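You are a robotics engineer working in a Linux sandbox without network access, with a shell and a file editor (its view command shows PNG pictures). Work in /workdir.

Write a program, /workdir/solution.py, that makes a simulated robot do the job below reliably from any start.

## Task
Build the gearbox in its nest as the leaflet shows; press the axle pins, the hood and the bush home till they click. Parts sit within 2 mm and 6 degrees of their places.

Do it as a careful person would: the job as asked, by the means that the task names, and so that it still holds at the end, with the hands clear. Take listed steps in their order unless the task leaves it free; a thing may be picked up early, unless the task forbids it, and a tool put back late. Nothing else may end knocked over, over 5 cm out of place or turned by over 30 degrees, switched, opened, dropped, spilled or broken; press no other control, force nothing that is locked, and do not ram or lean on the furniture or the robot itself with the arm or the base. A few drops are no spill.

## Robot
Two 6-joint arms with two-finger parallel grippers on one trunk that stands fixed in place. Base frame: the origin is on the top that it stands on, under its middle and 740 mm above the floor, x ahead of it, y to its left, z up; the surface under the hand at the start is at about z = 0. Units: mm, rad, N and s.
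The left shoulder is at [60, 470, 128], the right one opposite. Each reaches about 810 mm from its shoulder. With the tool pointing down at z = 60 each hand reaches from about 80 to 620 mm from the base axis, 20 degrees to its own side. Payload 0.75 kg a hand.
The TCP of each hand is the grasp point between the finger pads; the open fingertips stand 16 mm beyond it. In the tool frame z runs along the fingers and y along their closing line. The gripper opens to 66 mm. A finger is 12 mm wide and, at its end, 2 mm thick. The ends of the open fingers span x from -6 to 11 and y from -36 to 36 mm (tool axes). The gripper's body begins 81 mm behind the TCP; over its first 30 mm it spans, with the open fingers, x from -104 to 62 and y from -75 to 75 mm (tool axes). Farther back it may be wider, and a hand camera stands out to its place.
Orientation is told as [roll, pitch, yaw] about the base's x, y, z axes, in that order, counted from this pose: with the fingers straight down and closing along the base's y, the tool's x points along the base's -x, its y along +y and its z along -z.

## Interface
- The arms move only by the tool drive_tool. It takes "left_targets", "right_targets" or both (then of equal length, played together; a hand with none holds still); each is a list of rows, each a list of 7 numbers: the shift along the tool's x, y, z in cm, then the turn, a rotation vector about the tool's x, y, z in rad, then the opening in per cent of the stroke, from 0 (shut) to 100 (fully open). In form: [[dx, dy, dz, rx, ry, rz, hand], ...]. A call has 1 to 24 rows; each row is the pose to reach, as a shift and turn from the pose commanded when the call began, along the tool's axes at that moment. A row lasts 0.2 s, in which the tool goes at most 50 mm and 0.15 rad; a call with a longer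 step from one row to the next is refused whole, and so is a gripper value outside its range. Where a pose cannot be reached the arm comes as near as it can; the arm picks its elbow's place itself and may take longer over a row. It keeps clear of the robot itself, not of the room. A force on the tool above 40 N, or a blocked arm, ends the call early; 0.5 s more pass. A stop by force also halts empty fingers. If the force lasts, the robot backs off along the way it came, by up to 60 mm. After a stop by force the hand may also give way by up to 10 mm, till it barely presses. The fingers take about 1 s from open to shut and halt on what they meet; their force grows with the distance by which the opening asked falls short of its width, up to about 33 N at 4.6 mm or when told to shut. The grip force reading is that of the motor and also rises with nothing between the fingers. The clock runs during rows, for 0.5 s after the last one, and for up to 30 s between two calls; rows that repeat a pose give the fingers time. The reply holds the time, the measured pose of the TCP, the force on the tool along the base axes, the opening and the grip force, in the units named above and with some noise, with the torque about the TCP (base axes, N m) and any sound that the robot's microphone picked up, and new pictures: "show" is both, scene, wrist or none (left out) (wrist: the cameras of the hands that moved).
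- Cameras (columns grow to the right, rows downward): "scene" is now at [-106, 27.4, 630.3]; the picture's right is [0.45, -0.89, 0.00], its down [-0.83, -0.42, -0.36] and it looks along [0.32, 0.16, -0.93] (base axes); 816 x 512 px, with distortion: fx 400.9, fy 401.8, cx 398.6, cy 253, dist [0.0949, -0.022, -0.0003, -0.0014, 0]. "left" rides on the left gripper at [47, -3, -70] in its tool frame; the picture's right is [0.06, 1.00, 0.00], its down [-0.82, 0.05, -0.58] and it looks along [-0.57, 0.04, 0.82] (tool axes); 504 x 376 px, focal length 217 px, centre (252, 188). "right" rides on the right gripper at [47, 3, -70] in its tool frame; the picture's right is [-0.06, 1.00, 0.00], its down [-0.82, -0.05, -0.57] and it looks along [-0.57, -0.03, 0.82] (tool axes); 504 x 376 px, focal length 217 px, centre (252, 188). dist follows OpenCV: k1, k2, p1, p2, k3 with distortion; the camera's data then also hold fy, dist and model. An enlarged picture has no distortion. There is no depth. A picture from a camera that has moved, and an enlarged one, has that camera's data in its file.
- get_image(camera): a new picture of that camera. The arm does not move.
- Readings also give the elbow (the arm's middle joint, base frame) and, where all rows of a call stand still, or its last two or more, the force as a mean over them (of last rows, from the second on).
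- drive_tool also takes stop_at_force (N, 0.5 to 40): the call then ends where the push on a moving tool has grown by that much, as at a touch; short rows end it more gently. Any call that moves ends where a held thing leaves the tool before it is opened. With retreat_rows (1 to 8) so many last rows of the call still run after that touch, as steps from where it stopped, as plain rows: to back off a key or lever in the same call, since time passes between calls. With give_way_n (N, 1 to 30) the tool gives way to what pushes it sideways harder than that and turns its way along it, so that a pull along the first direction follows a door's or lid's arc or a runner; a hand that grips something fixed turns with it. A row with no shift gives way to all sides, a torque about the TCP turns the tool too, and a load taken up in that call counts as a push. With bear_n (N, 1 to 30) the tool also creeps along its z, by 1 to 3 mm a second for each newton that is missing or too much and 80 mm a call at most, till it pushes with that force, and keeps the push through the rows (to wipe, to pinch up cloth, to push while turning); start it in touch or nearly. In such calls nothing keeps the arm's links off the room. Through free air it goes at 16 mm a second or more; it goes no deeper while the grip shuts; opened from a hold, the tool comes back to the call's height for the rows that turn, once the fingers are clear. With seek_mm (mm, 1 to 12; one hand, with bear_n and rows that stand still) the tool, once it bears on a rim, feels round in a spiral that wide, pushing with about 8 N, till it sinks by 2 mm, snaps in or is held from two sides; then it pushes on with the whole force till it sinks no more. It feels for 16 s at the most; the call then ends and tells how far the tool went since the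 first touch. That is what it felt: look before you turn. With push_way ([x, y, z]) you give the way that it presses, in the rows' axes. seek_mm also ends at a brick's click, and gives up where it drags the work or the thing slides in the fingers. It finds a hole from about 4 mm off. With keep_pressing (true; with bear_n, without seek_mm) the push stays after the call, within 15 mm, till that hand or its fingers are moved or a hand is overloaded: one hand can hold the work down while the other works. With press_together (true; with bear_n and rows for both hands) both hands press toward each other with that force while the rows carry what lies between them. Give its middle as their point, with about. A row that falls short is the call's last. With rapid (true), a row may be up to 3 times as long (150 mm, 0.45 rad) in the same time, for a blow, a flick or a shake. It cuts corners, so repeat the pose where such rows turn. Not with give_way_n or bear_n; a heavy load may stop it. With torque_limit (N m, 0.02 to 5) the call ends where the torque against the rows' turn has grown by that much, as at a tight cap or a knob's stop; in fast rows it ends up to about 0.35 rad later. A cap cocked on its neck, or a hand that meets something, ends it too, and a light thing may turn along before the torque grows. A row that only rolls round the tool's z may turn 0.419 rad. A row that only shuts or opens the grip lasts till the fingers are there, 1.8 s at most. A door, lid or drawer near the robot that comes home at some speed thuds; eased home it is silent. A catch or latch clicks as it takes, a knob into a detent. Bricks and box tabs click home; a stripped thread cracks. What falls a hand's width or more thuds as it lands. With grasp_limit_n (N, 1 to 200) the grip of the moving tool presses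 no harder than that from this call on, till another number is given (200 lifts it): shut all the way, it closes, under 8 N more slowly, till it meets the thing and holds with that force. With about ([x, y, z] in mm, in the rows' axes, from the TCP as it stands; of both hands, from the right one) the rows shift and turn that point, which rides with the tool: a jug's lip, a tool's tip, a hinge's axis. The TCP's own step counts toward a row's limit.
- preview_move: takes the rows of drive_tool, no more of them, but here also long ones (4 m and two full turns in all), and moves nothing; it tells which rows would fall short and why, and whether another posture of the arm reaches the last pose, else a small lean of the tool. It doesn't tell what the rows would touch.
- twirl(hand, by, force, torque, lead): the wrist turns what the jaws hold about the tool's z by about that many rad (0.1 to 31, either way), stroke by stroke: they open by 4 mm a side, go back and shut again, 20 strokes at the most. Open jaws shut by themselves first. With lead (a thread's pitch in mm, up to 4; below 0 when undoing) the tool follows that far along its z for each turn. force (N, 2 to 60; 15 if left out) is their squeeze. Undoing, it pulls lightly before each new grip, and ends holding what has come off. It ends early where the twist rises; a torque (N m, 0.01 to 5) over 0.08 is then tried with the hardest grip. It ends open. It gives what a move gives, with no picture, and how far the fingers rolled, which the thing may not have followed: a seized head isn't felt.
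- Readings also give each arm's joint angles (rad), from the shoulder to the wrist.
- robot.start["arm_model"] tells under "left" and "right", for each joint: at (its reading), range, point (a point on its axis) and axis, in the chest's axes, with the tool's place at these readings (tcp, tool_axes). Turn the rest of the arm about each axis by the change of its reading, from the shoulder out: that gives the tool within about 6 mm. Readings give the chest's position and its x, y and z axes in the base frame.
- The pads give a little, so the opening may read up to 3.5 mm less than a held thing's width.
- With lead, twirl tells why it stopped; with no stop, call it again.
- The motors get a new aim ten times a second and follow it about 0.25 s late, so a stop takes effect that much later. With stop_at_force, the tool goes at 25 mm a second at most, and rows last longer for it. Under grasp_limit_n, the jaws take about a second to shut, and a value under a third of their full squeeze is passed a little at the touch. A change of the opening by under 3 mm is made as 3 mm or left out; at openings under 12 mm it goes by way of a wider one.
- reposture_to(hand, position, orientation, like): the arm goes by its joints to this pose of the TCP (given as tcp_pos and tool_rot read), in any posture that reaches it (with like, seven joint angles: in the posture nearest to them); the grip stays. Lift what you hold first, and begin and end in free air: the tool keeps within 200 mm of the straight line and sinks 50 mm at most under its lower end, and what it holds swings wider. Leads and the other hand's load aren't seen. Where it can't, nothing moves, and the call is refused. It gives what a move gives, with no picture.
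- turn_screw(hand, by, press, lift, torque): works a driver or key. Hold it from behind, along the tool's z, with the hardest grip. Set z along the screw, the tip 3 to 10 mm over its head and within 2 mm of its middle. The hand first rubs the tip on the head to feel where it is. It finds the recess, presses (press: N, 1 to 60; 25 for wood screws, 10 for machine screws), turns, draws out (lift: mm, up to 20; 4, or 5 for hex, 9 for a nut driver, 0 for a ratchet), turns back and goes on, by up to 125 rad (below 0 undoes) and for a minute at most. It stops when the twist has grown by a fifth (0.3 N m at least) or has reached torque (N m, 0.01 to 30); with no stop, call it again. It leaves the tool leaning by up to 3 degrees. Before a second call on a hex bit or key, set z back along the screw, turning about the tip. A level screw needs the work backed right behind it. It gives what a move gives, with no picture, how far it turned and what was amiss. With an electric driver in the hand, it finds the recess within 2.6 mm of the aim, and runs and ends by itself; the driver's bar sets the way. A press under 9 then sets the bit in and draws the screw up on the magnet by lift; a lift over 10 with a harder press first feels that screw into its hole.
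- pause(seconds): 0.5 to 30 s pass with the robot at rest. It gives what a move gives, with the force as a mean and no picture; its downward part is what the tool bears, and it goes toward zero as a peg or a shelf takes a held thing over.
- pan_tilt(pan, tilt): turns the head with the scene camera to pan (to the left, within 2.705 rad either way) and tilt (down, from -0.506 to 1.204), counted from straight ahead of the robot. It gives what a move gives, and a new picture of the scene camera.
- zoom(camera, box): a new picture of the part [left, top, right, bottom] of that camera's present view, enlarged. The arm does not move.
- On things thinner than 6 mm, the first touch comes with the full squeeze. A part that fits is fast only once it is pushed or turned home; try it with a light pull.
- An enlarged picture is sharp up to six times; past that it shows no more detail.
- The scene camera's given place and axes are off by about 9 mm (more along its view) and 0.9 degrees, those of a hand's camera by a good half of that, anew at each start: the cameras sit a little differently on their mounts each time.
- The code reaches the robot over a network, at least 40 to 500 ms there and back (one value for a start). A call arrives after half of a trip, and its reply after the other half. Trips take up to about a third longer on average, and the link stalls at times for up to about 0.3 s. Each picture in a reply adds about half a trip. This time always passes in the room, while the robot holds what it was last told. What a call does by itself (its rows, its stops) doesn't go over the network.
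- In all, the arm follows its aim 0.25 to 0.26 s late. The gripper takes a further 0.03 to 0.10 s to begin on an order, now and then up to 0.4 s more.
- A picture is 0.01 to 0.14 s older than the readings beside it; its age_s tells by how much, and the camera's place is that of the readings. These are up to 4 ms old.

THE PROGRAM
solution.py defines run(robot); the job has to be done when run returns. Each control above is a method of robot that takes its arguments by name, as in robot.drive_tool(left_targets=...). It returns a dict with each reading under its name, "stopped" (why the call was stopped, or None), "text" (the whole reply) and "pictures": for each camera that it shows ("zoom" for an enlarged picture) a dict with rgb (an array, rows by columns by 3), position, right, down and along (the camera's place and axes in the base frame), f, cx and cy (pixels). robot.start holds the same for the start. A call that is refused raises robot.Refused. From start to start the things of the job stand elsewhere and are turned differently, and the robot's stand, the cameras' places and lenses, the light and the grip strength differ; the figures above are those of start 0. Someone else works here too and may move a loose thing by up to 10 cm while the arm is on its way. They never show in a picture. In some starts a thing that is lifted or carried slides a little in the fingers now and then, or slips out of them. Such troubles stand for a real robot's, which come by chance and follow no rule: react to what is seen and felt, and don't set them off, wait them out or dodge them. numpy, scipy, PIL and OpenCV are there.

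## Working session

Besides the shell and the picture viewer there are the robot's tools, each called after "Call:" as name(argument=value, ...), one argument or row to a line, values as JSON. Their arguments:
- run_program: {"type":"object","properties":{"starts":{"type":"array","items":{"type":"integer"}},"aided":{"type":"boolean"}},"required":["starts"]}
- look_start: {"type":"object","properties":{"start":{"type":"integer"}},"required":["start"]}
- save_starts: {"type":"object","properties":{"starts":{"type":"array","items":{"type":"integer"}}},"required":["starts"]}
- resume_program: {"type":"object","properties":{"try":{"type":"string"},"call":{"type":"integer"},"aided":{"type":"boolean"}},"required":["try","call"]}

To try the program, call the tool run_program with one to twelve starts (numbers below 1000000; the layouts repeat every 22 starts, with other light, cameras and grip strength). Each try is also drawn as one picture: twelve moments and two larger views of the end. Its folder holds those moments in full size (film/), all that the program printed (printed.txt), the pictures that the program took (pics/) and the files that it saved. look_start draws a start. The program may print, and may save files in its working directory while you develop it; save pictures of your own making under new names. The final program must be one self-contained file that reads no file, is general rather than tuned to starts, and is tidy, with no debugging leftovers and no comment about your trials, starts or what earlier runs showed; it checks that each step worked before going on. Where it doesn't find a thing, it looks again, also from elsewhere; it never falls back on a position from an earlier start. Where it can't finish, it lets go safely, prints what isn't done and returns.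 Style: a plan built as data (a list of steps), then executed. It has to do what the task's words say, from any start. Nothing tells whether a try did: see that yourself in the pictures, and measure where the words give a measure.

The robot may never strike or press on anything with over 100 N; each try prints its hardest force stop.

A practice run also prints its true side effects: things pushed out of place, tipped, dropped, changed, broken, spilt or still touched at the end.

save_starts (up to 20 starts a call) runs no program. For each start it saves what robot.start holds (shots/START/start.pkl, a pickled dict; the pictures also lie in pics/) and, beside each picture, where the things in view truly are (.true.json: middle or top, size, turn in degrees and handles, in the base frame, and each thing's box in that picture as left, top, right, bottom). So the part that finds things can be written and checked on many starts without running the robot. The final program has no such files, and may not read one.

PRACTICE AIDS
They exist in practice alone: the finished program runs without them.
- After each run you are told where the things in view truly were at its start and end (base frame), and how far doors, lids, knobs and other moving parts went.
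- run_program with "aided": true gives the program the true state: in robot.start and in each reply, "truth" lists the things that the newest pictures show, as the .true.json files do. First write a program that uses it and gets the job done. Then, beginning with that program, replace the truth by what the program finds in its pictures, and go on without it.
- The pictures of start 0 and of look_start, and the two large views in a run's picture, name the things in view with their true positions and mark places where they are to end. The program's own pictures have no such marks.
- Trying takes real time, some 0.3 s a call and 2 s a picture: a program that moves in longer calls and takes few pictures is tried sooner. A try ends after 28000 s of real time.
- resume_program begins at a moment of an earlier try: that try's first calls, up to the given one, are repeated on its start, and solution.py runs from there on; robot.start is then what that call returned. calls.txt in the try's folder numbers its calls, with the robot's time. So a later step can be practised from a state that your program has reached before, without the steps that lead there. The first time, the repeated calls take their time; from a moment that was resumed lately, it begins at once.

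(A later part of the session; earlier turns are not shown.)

```bash
cd /workdir && cat src/d_arm.py src/e_hand.py
```

```text
# ---------------------------------------------------------------- the arms

STROKE = 66.0
TCP_TO_TIP = pose((2.5, 0, 16))
JOINTS = [0, 1, 3, 4, 5, 6]
BASE, SHOULDER, WRIST = 0, 1, 4
JOINT_SETS = [np.flatnonzero([(n >> j) & 1 for j in range(6)]) for n in range(1, 64)]
PLAY = np.array([3.4, 22.0, 9.0, 2.4, 4.2, 2.2]) * 1e-3
SAG = np.array([0.0, -7.0, 0.0, 8.0, 0.0, -4.0]) * 1e-3
JITTER = np.array([1.0, 2.0, 4.0, 2.2, 3.0, 3.0]) * 1e-3
STIFFNESS = np.array([90.0, 150.0, 200.0, 130.0, 60.0, 20.0]) * 1e3


class Setback(Exception):
    """A step did not work out; it may be tried again."""


def steps(start, goal, pace):
    """Poses along a straight line, at most pace mm apart."""
    step = gap(goal, start)
    count = int(max(norm(step[:3]) / pace, norm(step[3:]) / 0.12)) + 1
    return [nudged(start, step * k / count) for k in range(1, count + 1)]


class Ear:
    """Counts the catches that are heard to take, and those heard to let go."""

    def __init__(self):
        self.clicks = self.pops = 0

    def hear(self, reply):
        heard = str(reply.get("heard"))
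        self.clicks += heard.count("snap") + heard.count("click")
        self.pops += heard.count("pop")


class Chain:
    """Kinematics of one arm, from the joint angles to the grip frame."""

    def __init__(self, model, chest):
        self.rest = np.array(model["at"])[JOINTS]
        self.range = np.array(model["range"])[JOINTS]
        self.points = np.array(model["point"])[JOINTS] + chest
        self.axes = unit(np.array(model["axis"])[JOINTS])
        tool = Rotation.from_matrix(np.array(model["tool_axes"]).T).as_matrix()
        self.end = pose(np.array(model["tcp"]) + chest, tool) @ TCP_TO_TIP

    def forward(self, q):
        rot, shift = np.eye(3), np.zeros(3)
        axes, points = np.zeros((6, 3)), np.zeros((6, 3))
        for j in range(6):
            axes[j], points[j] = rot @ self.axes[j], rot @ self.points[j] + shift
            rot = rot @ turn(self.axes[j] * (q[j] - self.rest[j]))
            shift = points[j] - rot @ self.points[j]
        end = pose(shift, rot) @ self.end
        return end, np.vstack([np.cross(axes, end[:3, 3] - points).T, axes.T])

    def solve(self, target, q):
        """Joint angles near q for a pose, or None."""
        scale = np.array([1, 1, 1, 200, 200, 200.0])
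        for _ in range(25):
            end, jac = self.forward(q)
            miss = gap(target, end) * scale
            if np.abs(miss).max() < 0.005:
                return q
            jac = jac * scale[:, None]
            step = np.linalg.solve(jac.T @ jac + np.eye(6) * 4, jac.T @ miss)
            q = q + step * min(1.0, 0.4 / np.abs(step).max())
        return None


class Arm:
    """One arm, steered in joint space against the play that friction gives each joint."""

    def __init__(self, robot, side, ear):
        self.robot, self.side, self.ear = robot, side, ear
        self.chain = Chain(robot.start["arm_model"][side], np.array(robot.start["chest position"]))
        self.offsets = np.zeros(6)
        self.jaws = STROKE
        self.take(robot.start)
        self.aim = self.q.copy()
        self.play = PLAY.copy()
        self.doubt = np.tile(np.diag([0.01 ** 2, 0.002 ** 2]), (6, 1, 1))

    def take(self, reply):
        self.reply = reply
        tool = Rotation.from_euler("xyz", reply[self.side + "_tool_rot"]).as_matrix() @ TOOL_DOWN
        self.q = np.array(reply[self.side + "_joint angles"])[JOINTS]
        self.sense(pose(reply[self.side + "_tcp_pos"], tool) @ TCP_TO_TIP)
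        self.opening = float(reply[self.side + "_opening"])
        self.force = np.array(reply[self.side + "_wrist_force"], float)
        self.ear.hear(reply)

    def sense(self, read):
        self.read = read
        solved = self.chain.solve(read, self.q)
        self.q = self.q if solved is None else solved

    @property
    def grip(self):
        """Where the grip frame truly is, as far as the calibration tells."""
        return self.chain.forward(self.q + self.offsets)[0]

    def angles_along(self, poses, margin=0.0):
        """Readings that put the grip at each pose in turn, each joint by a margin inside its range."""
        q, out = self.q + self.offsets, []
        low, high = np.minimum(self.chain.range[:, 0] + margin, self.q - 0.01), np.maximum(self.chain.range[:, 1] - margin, self.q + 0.01)
        for target in poses:
            q = self.chain.solve(target, q)
            if q is None or np.any(q - self.offsets < low) or np.any(q - self.offsets > high):
                raise Setback("the %s hand cannot reach there" % self.side)
            out.append(q - self.offsets)
        return out

    def rows_for(self, aims, opening):
        back, rows, last = inv(self.chain.forward(self.aim)[0] @ inv(TCP_TO_TIP)), [], np.zeros(3)
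        for aim in aims:
            tool = back @ self.chain.forward(aim)[0] @ inv(TCP_TO_TIP)
            short = turn_of(tool[:3, :3])
            last = min(short, short - 2 * math.pi * unit(short), key=lambda way: norm(way - last))
            rows.append([float(v) for v in np.r_[tool[:3, 3] / 10, last, 100 * min(opening / STROKE, 1)]])
        return {self.side + "_targets": rows}

    def send(self, aims):
        """Plays joint aims as rows; returns whether all of them ran."""
        fine, last = [], self.aim
        for aim in aims:
            step = gap(self.chain.forward(aim)[0], self.chain.forward(last)[0])
            parts = int(max(norm(step[:3]) / 44, norm(step[3:]) / 0.14)) + 1
            fine += [last + (aim - last) * k / parts for k in range(1, parts + 1)]
            last = aim
        for first in range(0, len(fine), 20):
            batch = fine[first:first + 20]
            reply = self.robot.drive_tool(**self.rows_for(batch, self.jaws))
            self.take(reply)
            self.doubt[:, 0, 0] += np.square(0.01 * np.abs(batch[-1] - self.aim).max() + 0.0004)
            short = re.search(r"out of reach.*?row (\d+).*?short by ([\d.]+)", reply["text"])
            if reply["stopped"]:
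                self.aim = self.q.copy()
            elif short:
                before, last = ([self.aim] + batch)[int(short[1]) - 1:int(short[1]) + 1]
                step = norm(gap(self.chain.forward(last)[0], self.chain.forward(before)[0])[:3])
                self.aim = last + (before - last) * min(float(short[2]) / (step + 0.1), 1)
            else:
                self.aim = batch[-1]
                continue
            self.doubt[:] = np.diag([0.012 ** 2, 0.002 ** 2])
            return False
        return True

    def leading(self, path):
        """Aims that lead the joints along a path of readings, each ahead of it by the joint's play."""
        aims, side, mark = [], np.zeros(6), self.q.copy()
        for q in path:
            moved = np.abs(q - mark) > 0.0003
            side = np.where(moved, np.sign(q - mark), side)
            mark = np.where(moved, q, mark)
            aims.append(q + SAG + self.play * side)
        return aims, side

    def follow(self, path, keep=()):
        """Runs along a path and comes to rest, learning the joints' sag and play; joints in keep hold their aims."""
        aims, side = self.leading(path)
        before, kept = self.q, np.isin(np.arange(6), keep)
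        if not self.send([np.where(kept, self.aim, aim) for aim in aims + aims[-1:] + [path[-1] + SAG]]):
            return False
        for j in np.flatnonzero(~kept):
            way = side[j] or np.sign(self.q[j] - before[j]) * (abs(self.q[j] - before[j]) > 0.005)
            if way:
                seen = np.array([1.0, way])
                gain = self.doubt[j] @ seen / (seen @ self.doubt[j] @ seen + JITTER[j] ** 2)
                surprise = np.clip(path[-1][j] - self.q[j] + self.play[j] * (side[j] - way), -0.03, 0.03)
                self.aim[j] -= gain[0] * surprise
                self.play[j] = np.clip(self.play[j] + gain[1] * surprise, 0.4 * PLAY[j], 2.0 * PLAY[j])
                self.doubt[j] -= np.outer(gain, seen @ self.doubt[j])
                self.doubt[j] += np.diag([0.0003 ** 2, 0.0001 ** 2])
        return True

    def line(self, target, pace=30.0):
        """A straight move of the grip; pace in mm a row."""
        return self.follow(self.angles_along(steps(self.grip, target, pace)))

    def rise(self, height, pace=12.0):
        goal = raised(self.grip, height)
        for _ in range(3):
            try:
                self.line(goal, pace)
            except Setback:
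                self.sink(self.grip[2, 3] - goal[2, 3])
            if self.grip[2, 3] > goal[2, 3] - 7:
                return

    def levers(self, point=np.zeros(3)):
        """How a point that rides with the grip moves with each joint."""
        end, jac = self.chain.forward(self.q + self.offsets)
        jac[:3] += np.cross(jac[3:].T, end[:3, :3] @ point).T
        return jac

    def miss(self, target, point, above=0.0):
        """The step onto the shoulder's arc through a pose, so high above that pose; with its change by joint."""
        jac, shear = self.levers(point), np.eye(6)
        shear[[0, 1, 3, 4], 2] = -jac[[0, 1, 3, 4], SHOULDER] / jac[2, SHOULDER]
        return shear @ gap(target @ pose(point), self.grip @ pose(point)) + above * np.eye(6)[2], shear @ jac

    def trim(self, miss, jac, within, keep):
        """One correction by as few joints as will do."""
        scale = 1 / np.array(within)[[0, 0, 1, 2, 2, 3]]
        miss, jac = miss * scale, jac * scale[:, None]
        jolt = np.square(jac * JITTER).sum(0)
        best, least = None, np.inf
        for joints in JOINT_SETS:
            step = np.linalg.lstsq(jac[:, joints], miss, rcond=None)[0]
            cost = np.square(miss - jac[:, joints] @ step).sum() + 0.5 * jolt[joints].sum()
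            if cost < least and not np.isin(joints, keep).any():
                best, least = (joints, step), cost
        q = self.q.copy()
        q[best[0]] += 0.85 * best[1]
        return self.follow([q], keep)

    def settle(self, target, within, point=np.zeros(3), above=0.0, tries=6, keep=()):
        """Trims till a point that rides with the grip is within (across, upward, tilt, yaw) of its place."""
        for left in range(tries, -1, -1):
            miss, jac = self.miss(target, point, above)
            note("      settle", miss * DEG, *keep[:1])  #dev
            if all(np.array([norm(miss[:2]), abs(miss[2]), norm(miss[3:5]), abs(miss[5])]) < within):
                return True
            if not left or not self.trim(miss, jac, within, keep):
                return False

    def steer(self, target, within, point=np.zeros(3)):
        """Trims sideways only, by the base and the wrist's pitch."""
        return self.settle(target, (within, 50, 1, 1), point, tries=4, keep=(1, 2, 3, 5))

    def sink(self, depth):
        """Goes down, or up, by the shoulder alone, which strays least; what is in the way is only touched lightly."""
        step = -depth / self.levers()[2, SHOULDER] * np.eye(6)[SHOULDER]
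        rows = int(abs(depth) / 2.5) + 1
        aims = self.leading([self.q + step * k / rows for k in range(1, rows + 1)])[0]
        return self.send(aims + aims[-1:])

    def creep(self, depth, plumb=False):
        """Moves the shoulder's aim on downward; with plumb, the wrist's pitch makes up for the arc."""
        jac, aim = self.levers(), self.aim.copy()
        step = -depth / jac[2, SHOULDER]
        aim[SHOULDER] = max(aim[SHOULDER], (self.q + SAG + 0.8 * self.play)[SHOULDER]) + step
        if plumb:
            bend = -0.8 * step * (jac[:2, SHOULDER] @ jac[:2, WRIST]) / (jac[:2, WRIST] @ jac[:2, WRIST])
            aim[[BASE, WRIST]] = (self.q + SAG)[[BASE, WRIST]] + [0, bend + 0.6 * self.play[WRIST] * np.sign(bend)]
        return self.send([(self.aim + aim) / 2, aim, aim])

    def creep_to(self, level, slack, plumb=False):
        """Creeps down till the grip is at a level, or has fallen short by slack mm against something."""
        short = 0.0
        while self.grip[2, 3] > level + 0.5 and short < slack:
            before = self.grip[2, 3]
            step = min(3.5, before - level)
            if not self.creep(step, plumb):
                return
            short = max(0.0, short + step - (before - self.grip[2, 3]))
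            note("      creep", step, before - self.grip[2, 3], self.grip[:2, 3])  #dev

    def wiggle(self, radius):
        """Circles sideways about the present aim, by the base and the wrist's pitch."""
        joints, aims = [BASE, WRIST], []
        swing = radius / np.linalg.norm(self.levers()[:2, joints], axis=0) + PLAY[joints]
        for a in np.arange(12) * math.pi / 6:
            aims.append(self.aim.copy())
            aims[-1][joints] += swing * [math.sin(a), math.sin(3 * a)]
        return self.send(aims + [self.aim])

    def press(self, force):
        """Adds the joint deflections that push down with a force, and leaves the push on."""
        bend = -force * self.levers()[2] / STIFFNESS
        last = self.q + SAG + bend + self.play * np.sign(bend) * (np.abs(bend) > self.play / 2)
        return self.send([self.aim + (last - self.aim) * min(k / 4, 1) for k in range(1, 7)])

    def relax(self):
        return self.send([self.q + SAG])

    def set_jaws(self, opening):
        self.jaws = opening
        self.send([self.aim])


# ---------------------------------------------------------------- hands with their cameras

OFFSET_SPREAD = np.array([0.03, 0.02, 0.02, 0.06, 0.04, 0.04])


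def downward(place, yaw):
    """The grip's pose with the fingers straight down and its camera looking along yaw."""
    return pose(place, turn((0, 0, yaw)) @ TOOL_DOWN)


def in_axes(t, *sigmas):
    """Information of errors that are independent along and about the axes of a pose."""
    rot = np.kron(np.eye(2), t[:3, :3])
    return rot @ spread(*sigmas) @ rot.T


class Hand(Arm):
    def __init__(self, robot, side, ear):
        super().__init__(robot, side, ear)
        self.sign = 1 if side == "left" else -1
        self.base = np.array([60.0, 470.0 * self.sign])
        self.home = downward((300, 300 * self.sign, 200), -0.6 * self.sign)
        self.load = self.held = None
        self.sightings = []
        view = View(robot.start["pictures"][side])
        self.nominal = self.mount = inv(self.read) @ view.read
        view.frame = self.mount
        fingers, home = finger_shape(self.opening), np.eye(4)
        guesses = sweep(fingers, [home], lattice(np.eye(3), (19.5, 19.5, 19.5), (1.5, 1.5, 1.5)), view, 3)
        fit = best_of(refine(fingers, g, [view], spread(9, 9, 9, 0.01, 0.01, 0.01), anchor=home) for g in guesses)
        self.mount = inv(fit.pose) @ self.mount
        self.whole, self.gain = view, balance(view)

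    def send(self, aims):
        done = super().send(aims)
        if self.load is not None and not self.load.fills(self.opening):
            part, where = self.load, self.grip @ self.held
            self.load, part.pose, part.fell = None, None, where[:3, 3]
            raise Setback("the %s slipped out of the fingers" % part.name)
        return done

    def burden(self):
        """Points that bound what the hand holds, in the grip frame."""
        return np.zeros((0, 3)) if self.load is None else carry(self.held, self.load.outline())

    def look(self, point=None, span=None):
        """A picture from the hand: all of it, or enlarged to show span mm round a point."""
        if point is None:
            reply = self.robot.get_image(camera=self.side)
        else:
            whole = self.whole
            whole.frame = self.grip @ self.mount
            pixel, depth = whole.project(point)
            size = np.array([whole.width, whole.height])
            box = np.round(size * np.clip(span * whole.f / depth / whole.height, 1 / 6, 1))
            corner = np.round(np.clip(pixel - box / 2, 0, size - box))
            reply = self.robot.zoom(camera=self.side, box=[int(v) for v in np.r_[corner, corner + box]])
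        view = View(reply["pictures"][self.side if point is None else "zoom"])
        self.ear.hear(reply)
        self.sense(view.read @ inv(self.nominal))
        self.gain = balance(view) if self.gain is None else self.gain
        view.grip, view.q, view.gain = self.grip, self.q, self.gain
        view.frame = view.grip @ self.mount
        view.covers = [(finger_shape(self.opening + 0.6, 70), view.grip), (MAST, np.eye(4))]
        return view


def calibrate(hands, nest):
    """Fits each arm's joint offsets, and the nest's pose, to all sightings of the nest."""

    def misses(x):
        where = flat_pose(*x[12:])
        out = [x[:12] / np.tile(OFFSET_SPREAD, 2), gap(where, nest)[[0, 1, 2, 5]] / [12, 12, 1.5, 0.05]]
        for hand, offsets in zip(hands, (x[:6], x[6:12])):
            for q, seen in hand.sightings:
                out.append(gap(hand.chain.forward(q + offsets)[0] @ seen, where) / [0.5, 0.5, 0.5, 0.008, 0.008, 0.004])
        return np.concatenate(out)

    start = np.r_[hands[0].offsets, hands[1].offsets, nest[:3, 3], yaw_of(nest)]
    x = least_squares(misses, start, loss="soft_l1", f_scale=2.0, x_scale="jac").x
    hands[0].offsets, hands[1].offsets = x[:6], x[6:12]
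    return flat_pose(*x[12:])
```

```bash
cd /workdir && cat src/f_parts.py src/c_models.py src/b_fit.py
```

```text
# ---------------------------------------------------------------- the parts and their seats


class Part:
    """A part, how it is held and where it goes; poses of seats are in the housing's frame.

    hold is the height of the fingertips on the part and width the opening that it gives. symmetry is how many
    turns of the part look alike (0 for a plain round one). Heights over the seat: at gates the part passes
    something loosely, at entry it meets its fit, and below catch it is surely in it. on names what it rests on.
    """

    def __init__(self, name, shape, seat, hold, width, symmetry, entry, catch, gates=(), click=False, on=None, rest=3.0, lean=0.63):
        self.name, self.shape, self.seat, self.hold, self.width = name, shape, pose(seat), hold, width
        self.symmetry, self.entry, self.catch, self.gates = symmetry, entry, catch, gates
        self.click, self.on, self.rest, self.lean = click, on, rest, lean
        self.round, self.gear = symmetry not in (1, 2), symmetry > 2
        self.pin = name.startswith("pin")
        self.long = shape.radius > 50
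        self.opening = min(STROKE, width + 13)
        self.span = min(90, 2 * shape.radius + 22)
        self.pose = self.fell = None
        self.placed = self.clicked = self.seated = False

    def fills(self, opening):
        """Whether shut jaws that read this opening have the part between them."""
        return max(self.width - 4.5, 1.2) < opening < self.width + 1.5

    def turns(self):
        """The turns about its axis that leave the part as it is."""
        count = 24 if self.round else self.symmetry
        return [flat_pose(0, 0, 0, 2 * math.pi * k / count) for k in range(count)]

    def holds(self):
        """Poses of the grip on the part, each with how awkward it is."""
        out = []
        for shift in (0, -7, 7, -25, 25, -42, 42) if self.long else (0,):
            height = max(self.hold, 4.8) if abs(shift) > 7 else self.hold
            for pitch in np.arange(-3, 4) * 0.21:
                for yaw in (0,) if self.round else (0, math.pi / self.symmetry):
                    if abs(pitch) <= self.lean + 0.01:
                        grip = downward((shift, 0, height + 4.5 * abs(math.sin(pitch))), yaw) @ pose(rot=turn((0, pitch, 0)))
                        out.append((grip, 1.5 * abs(pitch / self.lean) + abs(shift) / 15 + 1.5 * (abs(shift) > 7)))
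        return out

    def top(self, pinched):
        """The part as fingertips meet it that press on its top, or pinch it just below."""
        top = copy.copy(self)
        top.hold, top.lean = self.shape.high[2] - pinched, 0.42
        top.opening = self.opening - 4 if pinched else 0.0 if self.pin else min(self.width - 6.5, 40)
        return top

    def outline(self):
        """Points that bound the part."""
        return box_points(*zip(self.shape.low, self.shape.high), (7 if self.long else 2, 3, 2))


def make_parts():
    parts = [
        Part("housing", housing_shape(), (0, 0, 0), 2.5, 57.8, 1, 5.9, 2.6),
        Part("motor", motor_shape(), (*POCKET, FLOOR), 7.5, 20.0, 1, 5.6, 2.5),
        Part("driver board", driver_shape(), np.mean(STUDS, 0), 6.0, 12.1, 2, 5.1, 2.5),
        Part("output gear", output_gear_shape(), OUTPUT, 9.0, 14.0, 36, 8.4, 4.5),
        Part("hood", hood_shape(), (0, 0, RIM), 8.0, 58.0, 1, 2.0, 3.2, (14.8,), click=True),
        Part("bush", bush_shape(), (*OUTPUT[:2], RIM + HOOD_HEIGHT - 2.5), 4.5, 25.0, 0, 13.1, 3.5, click=True, on="hood", lean=0.42),
    ]
    gears = [("white gear", 26, WHITE), ("yellow gear", 28, YELLOW), ("red gear", 30, RED)]
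    for k, ((x, y, z), (name, teeth, colour)) in enumerate(zip(AXLES, gears)):
        pin, depth, free = "pin %d" % (k + 1), z - FLOOR, FLOOR + 24 - z
        parts.append(Part(pin, PIN, (x, y, FLOOR), 15.5, 4.0, 0, depth, min(depth - 1.5, 7.3), click=True, lean=0.42))
        parts.append(Part(name, gear_shape(teeth, colour), (x, y, z), 4.8, 13.0, teeth, free, free - 3.5, on=pin, rest=13.0, lean=0.42))
    return {part.name: part for part in parts}


# ---------------------------------------------------------------- the things of the job

BLACK, GREY, WHITE, BLUE = (30, 30, 32), (135, 139, 145), (215, 213, 206), (36, 70, 112)
YELLOW, RED, BRASS, GREEN = (185, 155, 45), (140, 35, 35), (80, 60, 18), (17, 70, 36)
NAVY, STEEL, PAPER = (25, 55, 90), (95, 102, 100), (175, 170, 155)

# Places in the housing: x from the motor's end to the output, z from its underside.
FLOOR = 2.5
AXLES = [(-15.15, 8.0, 6.55), (2.2, -1.95, 11.3), (20.8, 8.05, 15.95)]
OUTPUT = (43.05, -1.05, 20.5)
POCKET = (-43.9, -8.95)
STUDS = [(-33.15, 14.6, 7.5), (-55.2, 14.6, 7.5)]
NEST_FLOOR, RIM, HOOD_HEIGHT = 8.0, 9.7, 20.3
LEAFLET_SLOPE, MAST_LEAN = math.radians(60), 0.4


def finger_shape(opening, length=35.0):
    """Both fingers in the grip frame: the tool's axes, with the origin midway between the fingertips."""
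    shape = Shape()
    inner = opening / 2 - 0.1
    tip = np.array([(5, inner + 1.6, 0), (-5, inner + 1.6, 0), (-5, inner, 0), (5, inner, 0)])
    root = tip + length * np.array([(0.19, 0.46, -1), (-0.343, 0.46, -1), (-0.343, 0.095, -1), (0.19, 0.104, -1)])
    for side in (1, -1):
        shape.loft([((o * [1, side, 1])[::side], None) for o in (root, tip)], BLACK, mute=(0,), crease=0.9)
    return shape.done()


def wall(shape, corners, section, colour):
    """A wall along corners (x, y, outward x, outward y) with a section of (outward, z) points."""
    levels = [(np.array([(x + d * nx, y + d * ny, z) for d, z in section]), None) for x, y, nx, ny in corners]
    shape.loft(levels, colour, crease=0.9, mute=range(1, len(corners) - 1))


def nest_shape():
    shape = Shape()
    plate = oblong(183.4, 92.8, 5, 0, -5)
    shape.loft([(plate, 0), (plate, NEST_FLOOR)], GREY)
    section = [(0, NEST_FLOOR), (0, 12), (1.9, 13.9), (6.1, 13.9), (8, 12), (8, NEST_FLOOR)]
    for s in (1, -1):
        corners = [(14, -29.4, 0, -1), (66.4, -29.4, 1, -1), (66.4, 29.4, 1, 1), (14, 29.4, 0, 1)]
        wall(shape, s * np.array(corners), section, BLUE)
    return shape.decal(oblong(70, 10, 0, 0, -44.4), NEST_FLOOR + 0.2, YELLOW).done()


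def housing_shape():
    shape = Shape()
    rim = [(0, 0), (0, RIM), (2.85, RIM), (2.85, 11.5), (4.5, 11.5), (4.5, FLOOR)]
    shape.loft([(oblong(132 - 2 * d, 57.8 - 2 * d, max(5 - d, 0.8), steps=3), z) for d, z in rim], BLACK, mute=(2, 3, 4))
    x, y, z = OUTPUT
    shape.lathe([(5.85, FLOOR), (5.85, z - 0.25)], BLACK, x, y, ends=(False, True))
    shape.lathe([(3.03, z - 0.25), (3.03, 26.5), (1.82, 28.9)], STEEL, x, y, ends=(False, True), soft=(1,))
    for x, y, z in AXLES:
        boss = [(4.03, FLOOR), (4.03, z - 1.35), (2.87, z), (2.3, z - 1.35), (2.3, FLOOR)]
        shape.lathe(boss, BLACK, x, y, ends=(False, True), mute=(4,))
    for x, y, z in STUDS:
        shape.lathe([(2.8, FLOOR), (2.8, z), (1.3, z), (1.3, 12.45)], BLACK, x, y, ends=(False, True), sides=16)
    corners = [(13.7, -5, 1, 0), (13.7, -10.5, 1, -1), (-13.7, -10.5, -1, -1), (-13.7, 10.5, -1, 1), (13.7, 10.5, 1, 1), (13.7, 5, 1, 0)]
    wall(shape, np.array(corners) + [*POCKET, 0, 0], [(1.4, FLOOR), (1.4, 8.25), (0, 7.6), (0, FLOOR)], BLACK)
    half = [(-0.15, -1), (-0.55, 0.5), (-0.55, -1), (-1, -1), (-1, 1), (-0.32, 1)]
    letter = np.array(half[::-1] + [(-u, v) for u, v in half] + [(0, -0.35)])
    return shape.decal(letter * [4.5, 4.4] + [-44.4, -8.7], FLOOR, WHITE).done()


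def pin_shape():
    return Shape().lathe([(1.15, 0), (2, 1.45), (2, 22.55), (1.15, 24)], STEEL, sides=16, soft=(1, 2)).done()


def rack_shape():
    shape = Shape()
    outline = oblong(94.3, 20.1, 2.2, steps=2)
    shape.loft([(outline, 0), (outline, 7.8)], WHITE)
    for x in (-35, 0, 35):
        shape.decal(circle(2.26, x, 0, 16), 7.8, BLACK)
    return shape.done()


def wheel(teeth, colour):
    a = (np.arange(teeth)[:, None] + np.array([-0.31, -0.13, 0.13, 0.31])) * 2 * math.pi / teeth
    r = teeth / 2 + np.array([-1.17, 1, 1, -1.17])
    outline = np.c_[(r * np.cos(a)).ravel(), (r * np.sin(a)).ravel()]
    return Shape().loft([(outline, 0), (outline, 3.8)], colour, crease=-1)


def gear_shape(teeth, colour):
    return wheel(teeth, colour).lathe([(6.6, 3.8), (6.6, 9.8)], colour, edges=False, sides=12).decal(circle(2.24), 9.8, BLACK).done()


def output_gear_shape():
    shape = wheel(36, BRASS).lathe([(7, 3.8), (7, 19), (6.1, 19.9)], BRASS, ends=(False, True))
    return shape.decal(circle(3), 19.9, BLACK).done()


def motor_shape():
    """The origin is under the middle of the can with its cap, and x runs along the worm."""
    shape = Shape()
    shape.loft([(oblong(22 - 2 * d, 20 - 2 * d, 2.2 - d, 2, steps=2), z) for d, z in ((0, 0), (0, 13.1), (2, 15.2))], STEEL)
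    shape.loft([(oblong(3.9 - 2 * d, 19.9 - 2 * d, 0, -10.9), z) for d, z in ((0, 0), (0, 13.7), (1.44, 15.1))], NAVY)
    shaft = pose((0, 0, 6.9), np.array([[0, 0, 1], [1, 0, 0], [0, 1, 0.0]]))
    shape.lathe([(0.9, 13), (0.9, 21.4)], STEEL, place=shaft, sides=10, ends=(False, False), mute=(0, 1))
    shape.lathe([(2.9, 21.4), (2.9, 29.4)], BRASS, place=shaft, sides=14)
    return shape.decal(oblong(15, 9, 0, 2.05), 15.45, WHITE).done()


def driver_shape():
    shape = Shape()
    board, plug = oblong(30, 16, 1, steps=2), oblong(12.1, 12.1, 0.7, steps=1)
    shape.loft([(board, 0), (board, 1.4)], GREEN).loft([(plug, 1.4), (plug, 12.6)], WHITE, ends=(False, True))
    for x in (-11.05, 11.05):
        shape.decal(circle(2, x, 0, 12), 1.4, GREEN)
    return shape.decal(oblong(8.9, 3.9), 12.7, BLACK).done()


def hood_shape():
    shape = Shape()
    sides = ((0, 0), (0, HOOD_HEIGHT - 1), (0.7, HOOD_HEIGHT - 0.3))
    shape.loft([(oblong(132 - 2 * d, 58 - 2 * d, 4.8 - d, steps=3), z) for d, z in sides], GREY, soft=(2,))
    shape.decal(oblong(54.3, 26.1, 0, -18), HOOD_HEIGHT + 0.3, WHITE)
    return shape.decal(circle(9.18, *OUTPUT[:2]), HOOD_HEIGHT - 0.3, BLACK).done()


def bush_shape():
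    profile = [(9, 0), (9, 2.5), (12.5, 2.5), (12.5, 10.2), (11.7, 11), (8.1, 11), (7.3, 10.2), (7.3, 1.7)]
    return Shape().lathe(profile, BLUE, ends=(False, False), mute=(0, 1), soft=(4, 5)).done()


def leaflet_shape():
    """The sheet on its easel; the origin is under the middle of its foot, and it leans back along -x."""
    return Shape().loft([(oblong(6, 430, 0, -z / math.tan(LEAFLET_SLOPE)), z) for z in (0, 265)], PAPER).done()


def mast_shape():
    shape = Shape().lathe([(48, 0), (48, 48), (33, 50), (33, 100)], GREY, sides=12)
    return shape.loft([(circle(20, MAST_LEAN * (100 - z), 0, 8), z) for z in (100, 560)], NAVY).done()


NEST, RACK, PIN, LEAFLET, MAST = nest_shape(), rack_shape(), pin_shape(), leaflet_shape(), mast_shape()


# ---------------------------------------------------------------- fitting shapes to pictures


def edge_points(shape, where, view, pitch=5.0, others=(), most=500):
    """Points along the shape's edges that the view should show: (edge, share along it)."""
    eye = carry(inv(where), view.frame[:3, 3])
    sight = unit(eye - (shape.a + shape.b) / 2)
    f1, f2 = (sight * shape.n1).sum(1) > 0.02, (sight * shape.n2).sum(1) > 0.02
    edges = np.flatnonzero((f1 ^ f2) | (shape.sharp & f1 & f2))
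    (pa, da), (pb, db) = view.project(carry(where, shape.a[edges])), view.project(carry(where, shape.b[edges]))
    size = np.array([view.width, view.height])
    shown = (np.minimum(da, db) > 5) & (np.maximum(pa, pb) > 0).all(1) & (np.minimum(pa, pb) < size).all(1)
    edges, lengths = edges[shown], np.minimum(np.linalg.norm(pa - pb, axis=1)[shown], 3000.0)
    if len(edges) == 0:
        return edges, np.zeros(0)
    ends = np.cumsum(lengths)
    marks = np.arange(pitch / 2, ends[-1], pitch)
    k = np.searchsorted(ends, marks)
    edge, share = edges[k], 1 - (ends[k] - marks) / lengths[k]
    points = shape.a[edge] + share[:, None] * (shape.b[edge] - shape.a[edge])
    keep = np.flatnonzero(view.inside(view.project(carry(where, points))[0]))
    keep = keep[np.linspace(0, len(keep) - 1, min(len(keep), 2 * most)).astype(int)]
    keep = keep[view.clear(carry(where, points[keep]), [(shape, where)] + list(others))]
    keep = keep[np.linspace(0, len(keep) - 1, min(len(keep), most)).astype(int)]
    return edge[keep], share[keep]


class Probe:
    """Brightness and colour steps found across the expected edges of a shape in one view."""

    def __init__(self, shape, where, view, reach, others=(), pitch=4.0, most=500):
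        self.view = view
        self.edge, self.share = edge_points(shape, where, view, pitch, others, most)
        self.count = len(self.edge)
        if self.count == 0:
            return
        run = shape.b[self.edge] - shape.a[self.edge]
        self.points = shape.a[self.edge] + self.share[:, None] * run
        self.pixels = view.project(carry(where, self.points))[0]
        along = unit(view.project(carry(where, self.points + 0.05 * unit(run)))[0] - self.pixels)
        self.across = np.c_[-along[:, 1], along[:, 0]]
        step = max(1.0, reach / 16)
        offsets = np.arange(-int(reach / step) - 4, int(reach / step) + 5) * step
        side = np.arange(-2, 3) * (1.5 if view.f > 600 else 1.0) * step
        grid = (self.pixels[:, None, None] + offsets[None, :, None, None] * self.across[:, None, None]
                + side[None, None, :, None] * along[:, None, None])
        profile = view.sample(grid, 0 if step < 1.5 else round(step * 0.6, 1)).mean(2)
        slope = (profile[:, 3:-1] - profile[:, 1:-3]) * 0.3 + (profile[:, 4:] - profile[:, :-4]) * 0.1
        slope = np.sqrt(np.square(slope).mean(2))
        level = cv2.blur(profile.mean(2), (5, 1))[:, 2:-2]
        left, mid, right = slope[:, :-2], slope[:, 1:-1], slope[:, 2:]
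        floor = 0.5 + 0.012 * level[:, 1:-1] + 1.5 * np.percentile(slope, 25)
        weight = np.where((mid > left) & (mid >= right), 1 / (1 + (floor / np.maximum(mid, 1e-6)) ** 3), 0)
        offset = offsets[3:-3] + step * 0.5 * (left - right) / np.minimum(left - 2 * mid + right, -1e-6)
        best = np.argsort(-weight, 1)[:, :8]
        self.weight, self.offset = np.take_along_axis(weight, best, 1), np.take_along_axis(offset, best, 1)
        self.offset[self.weight == 0] = 1e3

    def match(self, where, sigma):
        """Weights, misses in pixels and their derivatives by a nudge of the pose."""
        view = self.view
        points = carry(where, self.points)
        pixels, depth = view.project(points)
        miss = self.offset - ((pixels - self.pixels) * self.across).sum(1)[:, None]
        like = self.weight * np.exp(-0.5 * np.square(miss / sigma))
        total = like.sum(1)
        mean = (like * miss).sum(1) / np.maximum(total, 1e-9)
        centred = (pixels + 0.5 - [view.cx, view.cy]) / view.f
        by_point = np.c_[self.across, -(self.across * centred).sum(1)] * (view.f / np.maximum(depth, 5))[:, None]
        by_point = by_point @ view.frame[:3, :3].T
        return total / (total + 0.15), mean, np.c_[by_point, np.cross(points - where[:3, 3], by_point)], like.max(1)


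class Fit:
    def __init__(self, where, score=0.0, count=0, info=None):
        self.pose, self.score, self.count = where, score, count
        self.info = np.zeros((6, 6)) if info is None else info


def best_of(fits):
    return max(fits, key=lambda fit: fit.score, default=Fit(np.eye(4)))


def refine(shape, start, views, prior, reach=3.0, others=(), anchor=None, most=500):
    """The pose near start that best lays the shape's edges on the views; reach is how far off they may be, in mm."""
    where, anchor = start, start if anchor is None else anchor
    scales = [v.f / max(norm(carry(start, shape.middle) - v.frame[:3, 3]), 40.0) for v in views]
    finest = [1.0 if v.f > 600 else 0.7 for v in views]
    width, fit = reach / 2, Fit(start)
    while True:
        last = all(width * s <= 1.3 * f for s, f in zip(scales, finest))
        probes = [Probe(shape, where, v, max(3 * width * s, 4), others, most=most) for v, s in zip(views, scales)]
        if sum(p.count for p in probes) < 8:
            return Fit(where)
        for shrink in (1.0, 1.0, 0.8, 0.8, 0.6, 0.6, 0.5):
            info, push, score = np.zeros((6, 6)), np.zeros(6), 0.0
            for probe, scale, fine in zip(probes, scales, finest):
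                if probe.count:
                    sigma = max(width * scale * shrink, fine)
                    weight, miss, jac, best = probe.match(where, sigma)
                    weight = weight / sigma ** 2 / max(2.0, probe.count / 60)
                    info += jac.T @ (jac * weight[:, None])
                    push += jac.T @ (weight * miss)
                    score += best.sum()
            where = nudged(where, np.linalg.solve(info + prior, push + prior @ gap(anchor, where)))
        count = sum(p.count for p in probes)
        fit = Fit(where, score / count, count, info)
        if last:
            return fit
        width *= 0.42


def edge_maps(view, slack):
    """For eight directions, how near each pixel is to an edge of that direction; with the maps' scale."""
    key = ("edges", round(slack))
    if key not in view.memo:
        scale = min(1.0, 3.0 / max(key[1], 1))
        image = cv2.resize(view.rgb.astype(np.float32), None, fx=max(scale, 0.5), fy=max(scale, 0.5), interpolation=cv2.INTER_AREA)
        image = cv2.GaussianBlur(image, (0, 0), 0.9)
        gx, gy = cv2.Sobel(image, cv2.CV_32F, 1, 0, scale=0.125), cv2.Sobel(image, cv2.CV_32F, 0, 1, scale=0.125)
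        xx, yy, xy = (gx * gx).mean(2), (gy * gy).mean(2), (gx * gy).mean(2)
        size, angle = np.sqrt(xx + yy), 0.5 * np.arctan2(2 * xy, xx - yy)
        floor = 0.6 + 0.025 * image.mean(2) + 2 * np.percentile(size, 25)
        strength = size ** 2 / (size ** 2 + floor ** 2)
        wide = max(1, round(key[1] * max(scale, 0.5)))
        kernel = cv2.getStructuringElement(cv2.MORPH_ELLIPSE, (2 * wide - 1, 2 * wide - 1))
        maps = [cv2.dilate(strength * np.cos(angle - k * math.pi / 8) ** 16, kernel) for k in range(8)]
        maps = np.array([cv2.GaussianBlur(m, (0, 0), 0.6 * wide) for m in maps])
        maps -= 0.5 * maps.mean(0)
        view.memo[key] = (np.pad(maps, ((0, 0), (1, 1), (1, 1))), max(scale, 0.5))
    return view.memo[key]


def sweep(shape, starts, shifts, view, slack, keep=3):
    """The best few of all the poses in starts, each moved by each of the shifts; slack in pixels."""
    maps, scale = edge_maps(view, slack)
    found = []
    for start in starts:
        edge, share = edge_points(shape, start, view, most=160)
        if len(edge) < 8:
            continue
        run = (shape.b[edge] - shape.a[edge]) @ start[:3, :3].T
        points = carry(start, shape.a[edge]) + share[:, None] * run
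        along = view.project(points + 0.05 * unit(run))[0] - view.project(points)[0]
        way = np.round(np.arctan2(along[:, 0], -along[:, 1]) * 8 / math.pi).astype(int) % 8
        pixels = (view.project(points[None] + shifts[:, None])[0] + 0.5) * scale + 1
        u = np.clip(pixels[..., 0], 0, maps.shape[2] - 1).astype(int)
        v = np.clip(pixels[..., 1], 0, maps.shape[1] - 1).astype(int)
        score = maps[way, v, u].mean(1)
        for _ in range(keep):
            k = int(np.argmax(score))
            found.append((float(score[k]), nudged(start, np.r_[shifts[k], 0, 0, 0])))
            score[np.abs(pixels[:, ::20] - pixels[k, ::20]).max((1, 2)) < 2.5 * slack * scale] = -1
    found.sort(key=lambda item: -item[0])
    return [where for _, where in found[:keep]]


def lattice(axes, reaches, steps):
    """Shifts along the given axes, out to each reach in the given steps."""
    ticks = [np.arange(-round(r / s), round(r / s) + 1) * s for r, s in zip(reaches, steps)]
    return np.stack(np.meshgrid(*ticks), -1).reshape(-1, len(ticks)) @ np.asarray(axes, float)


def sight_axes(view, point):
    """Two axes across the line of sight to a point, and one along it."""
    along = unit(point - view.frame[:3, 3])
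    right = unit(np.cross(view.frame[:3, 1], along))
    return np.array([right, np.cross(along, right), along])
```

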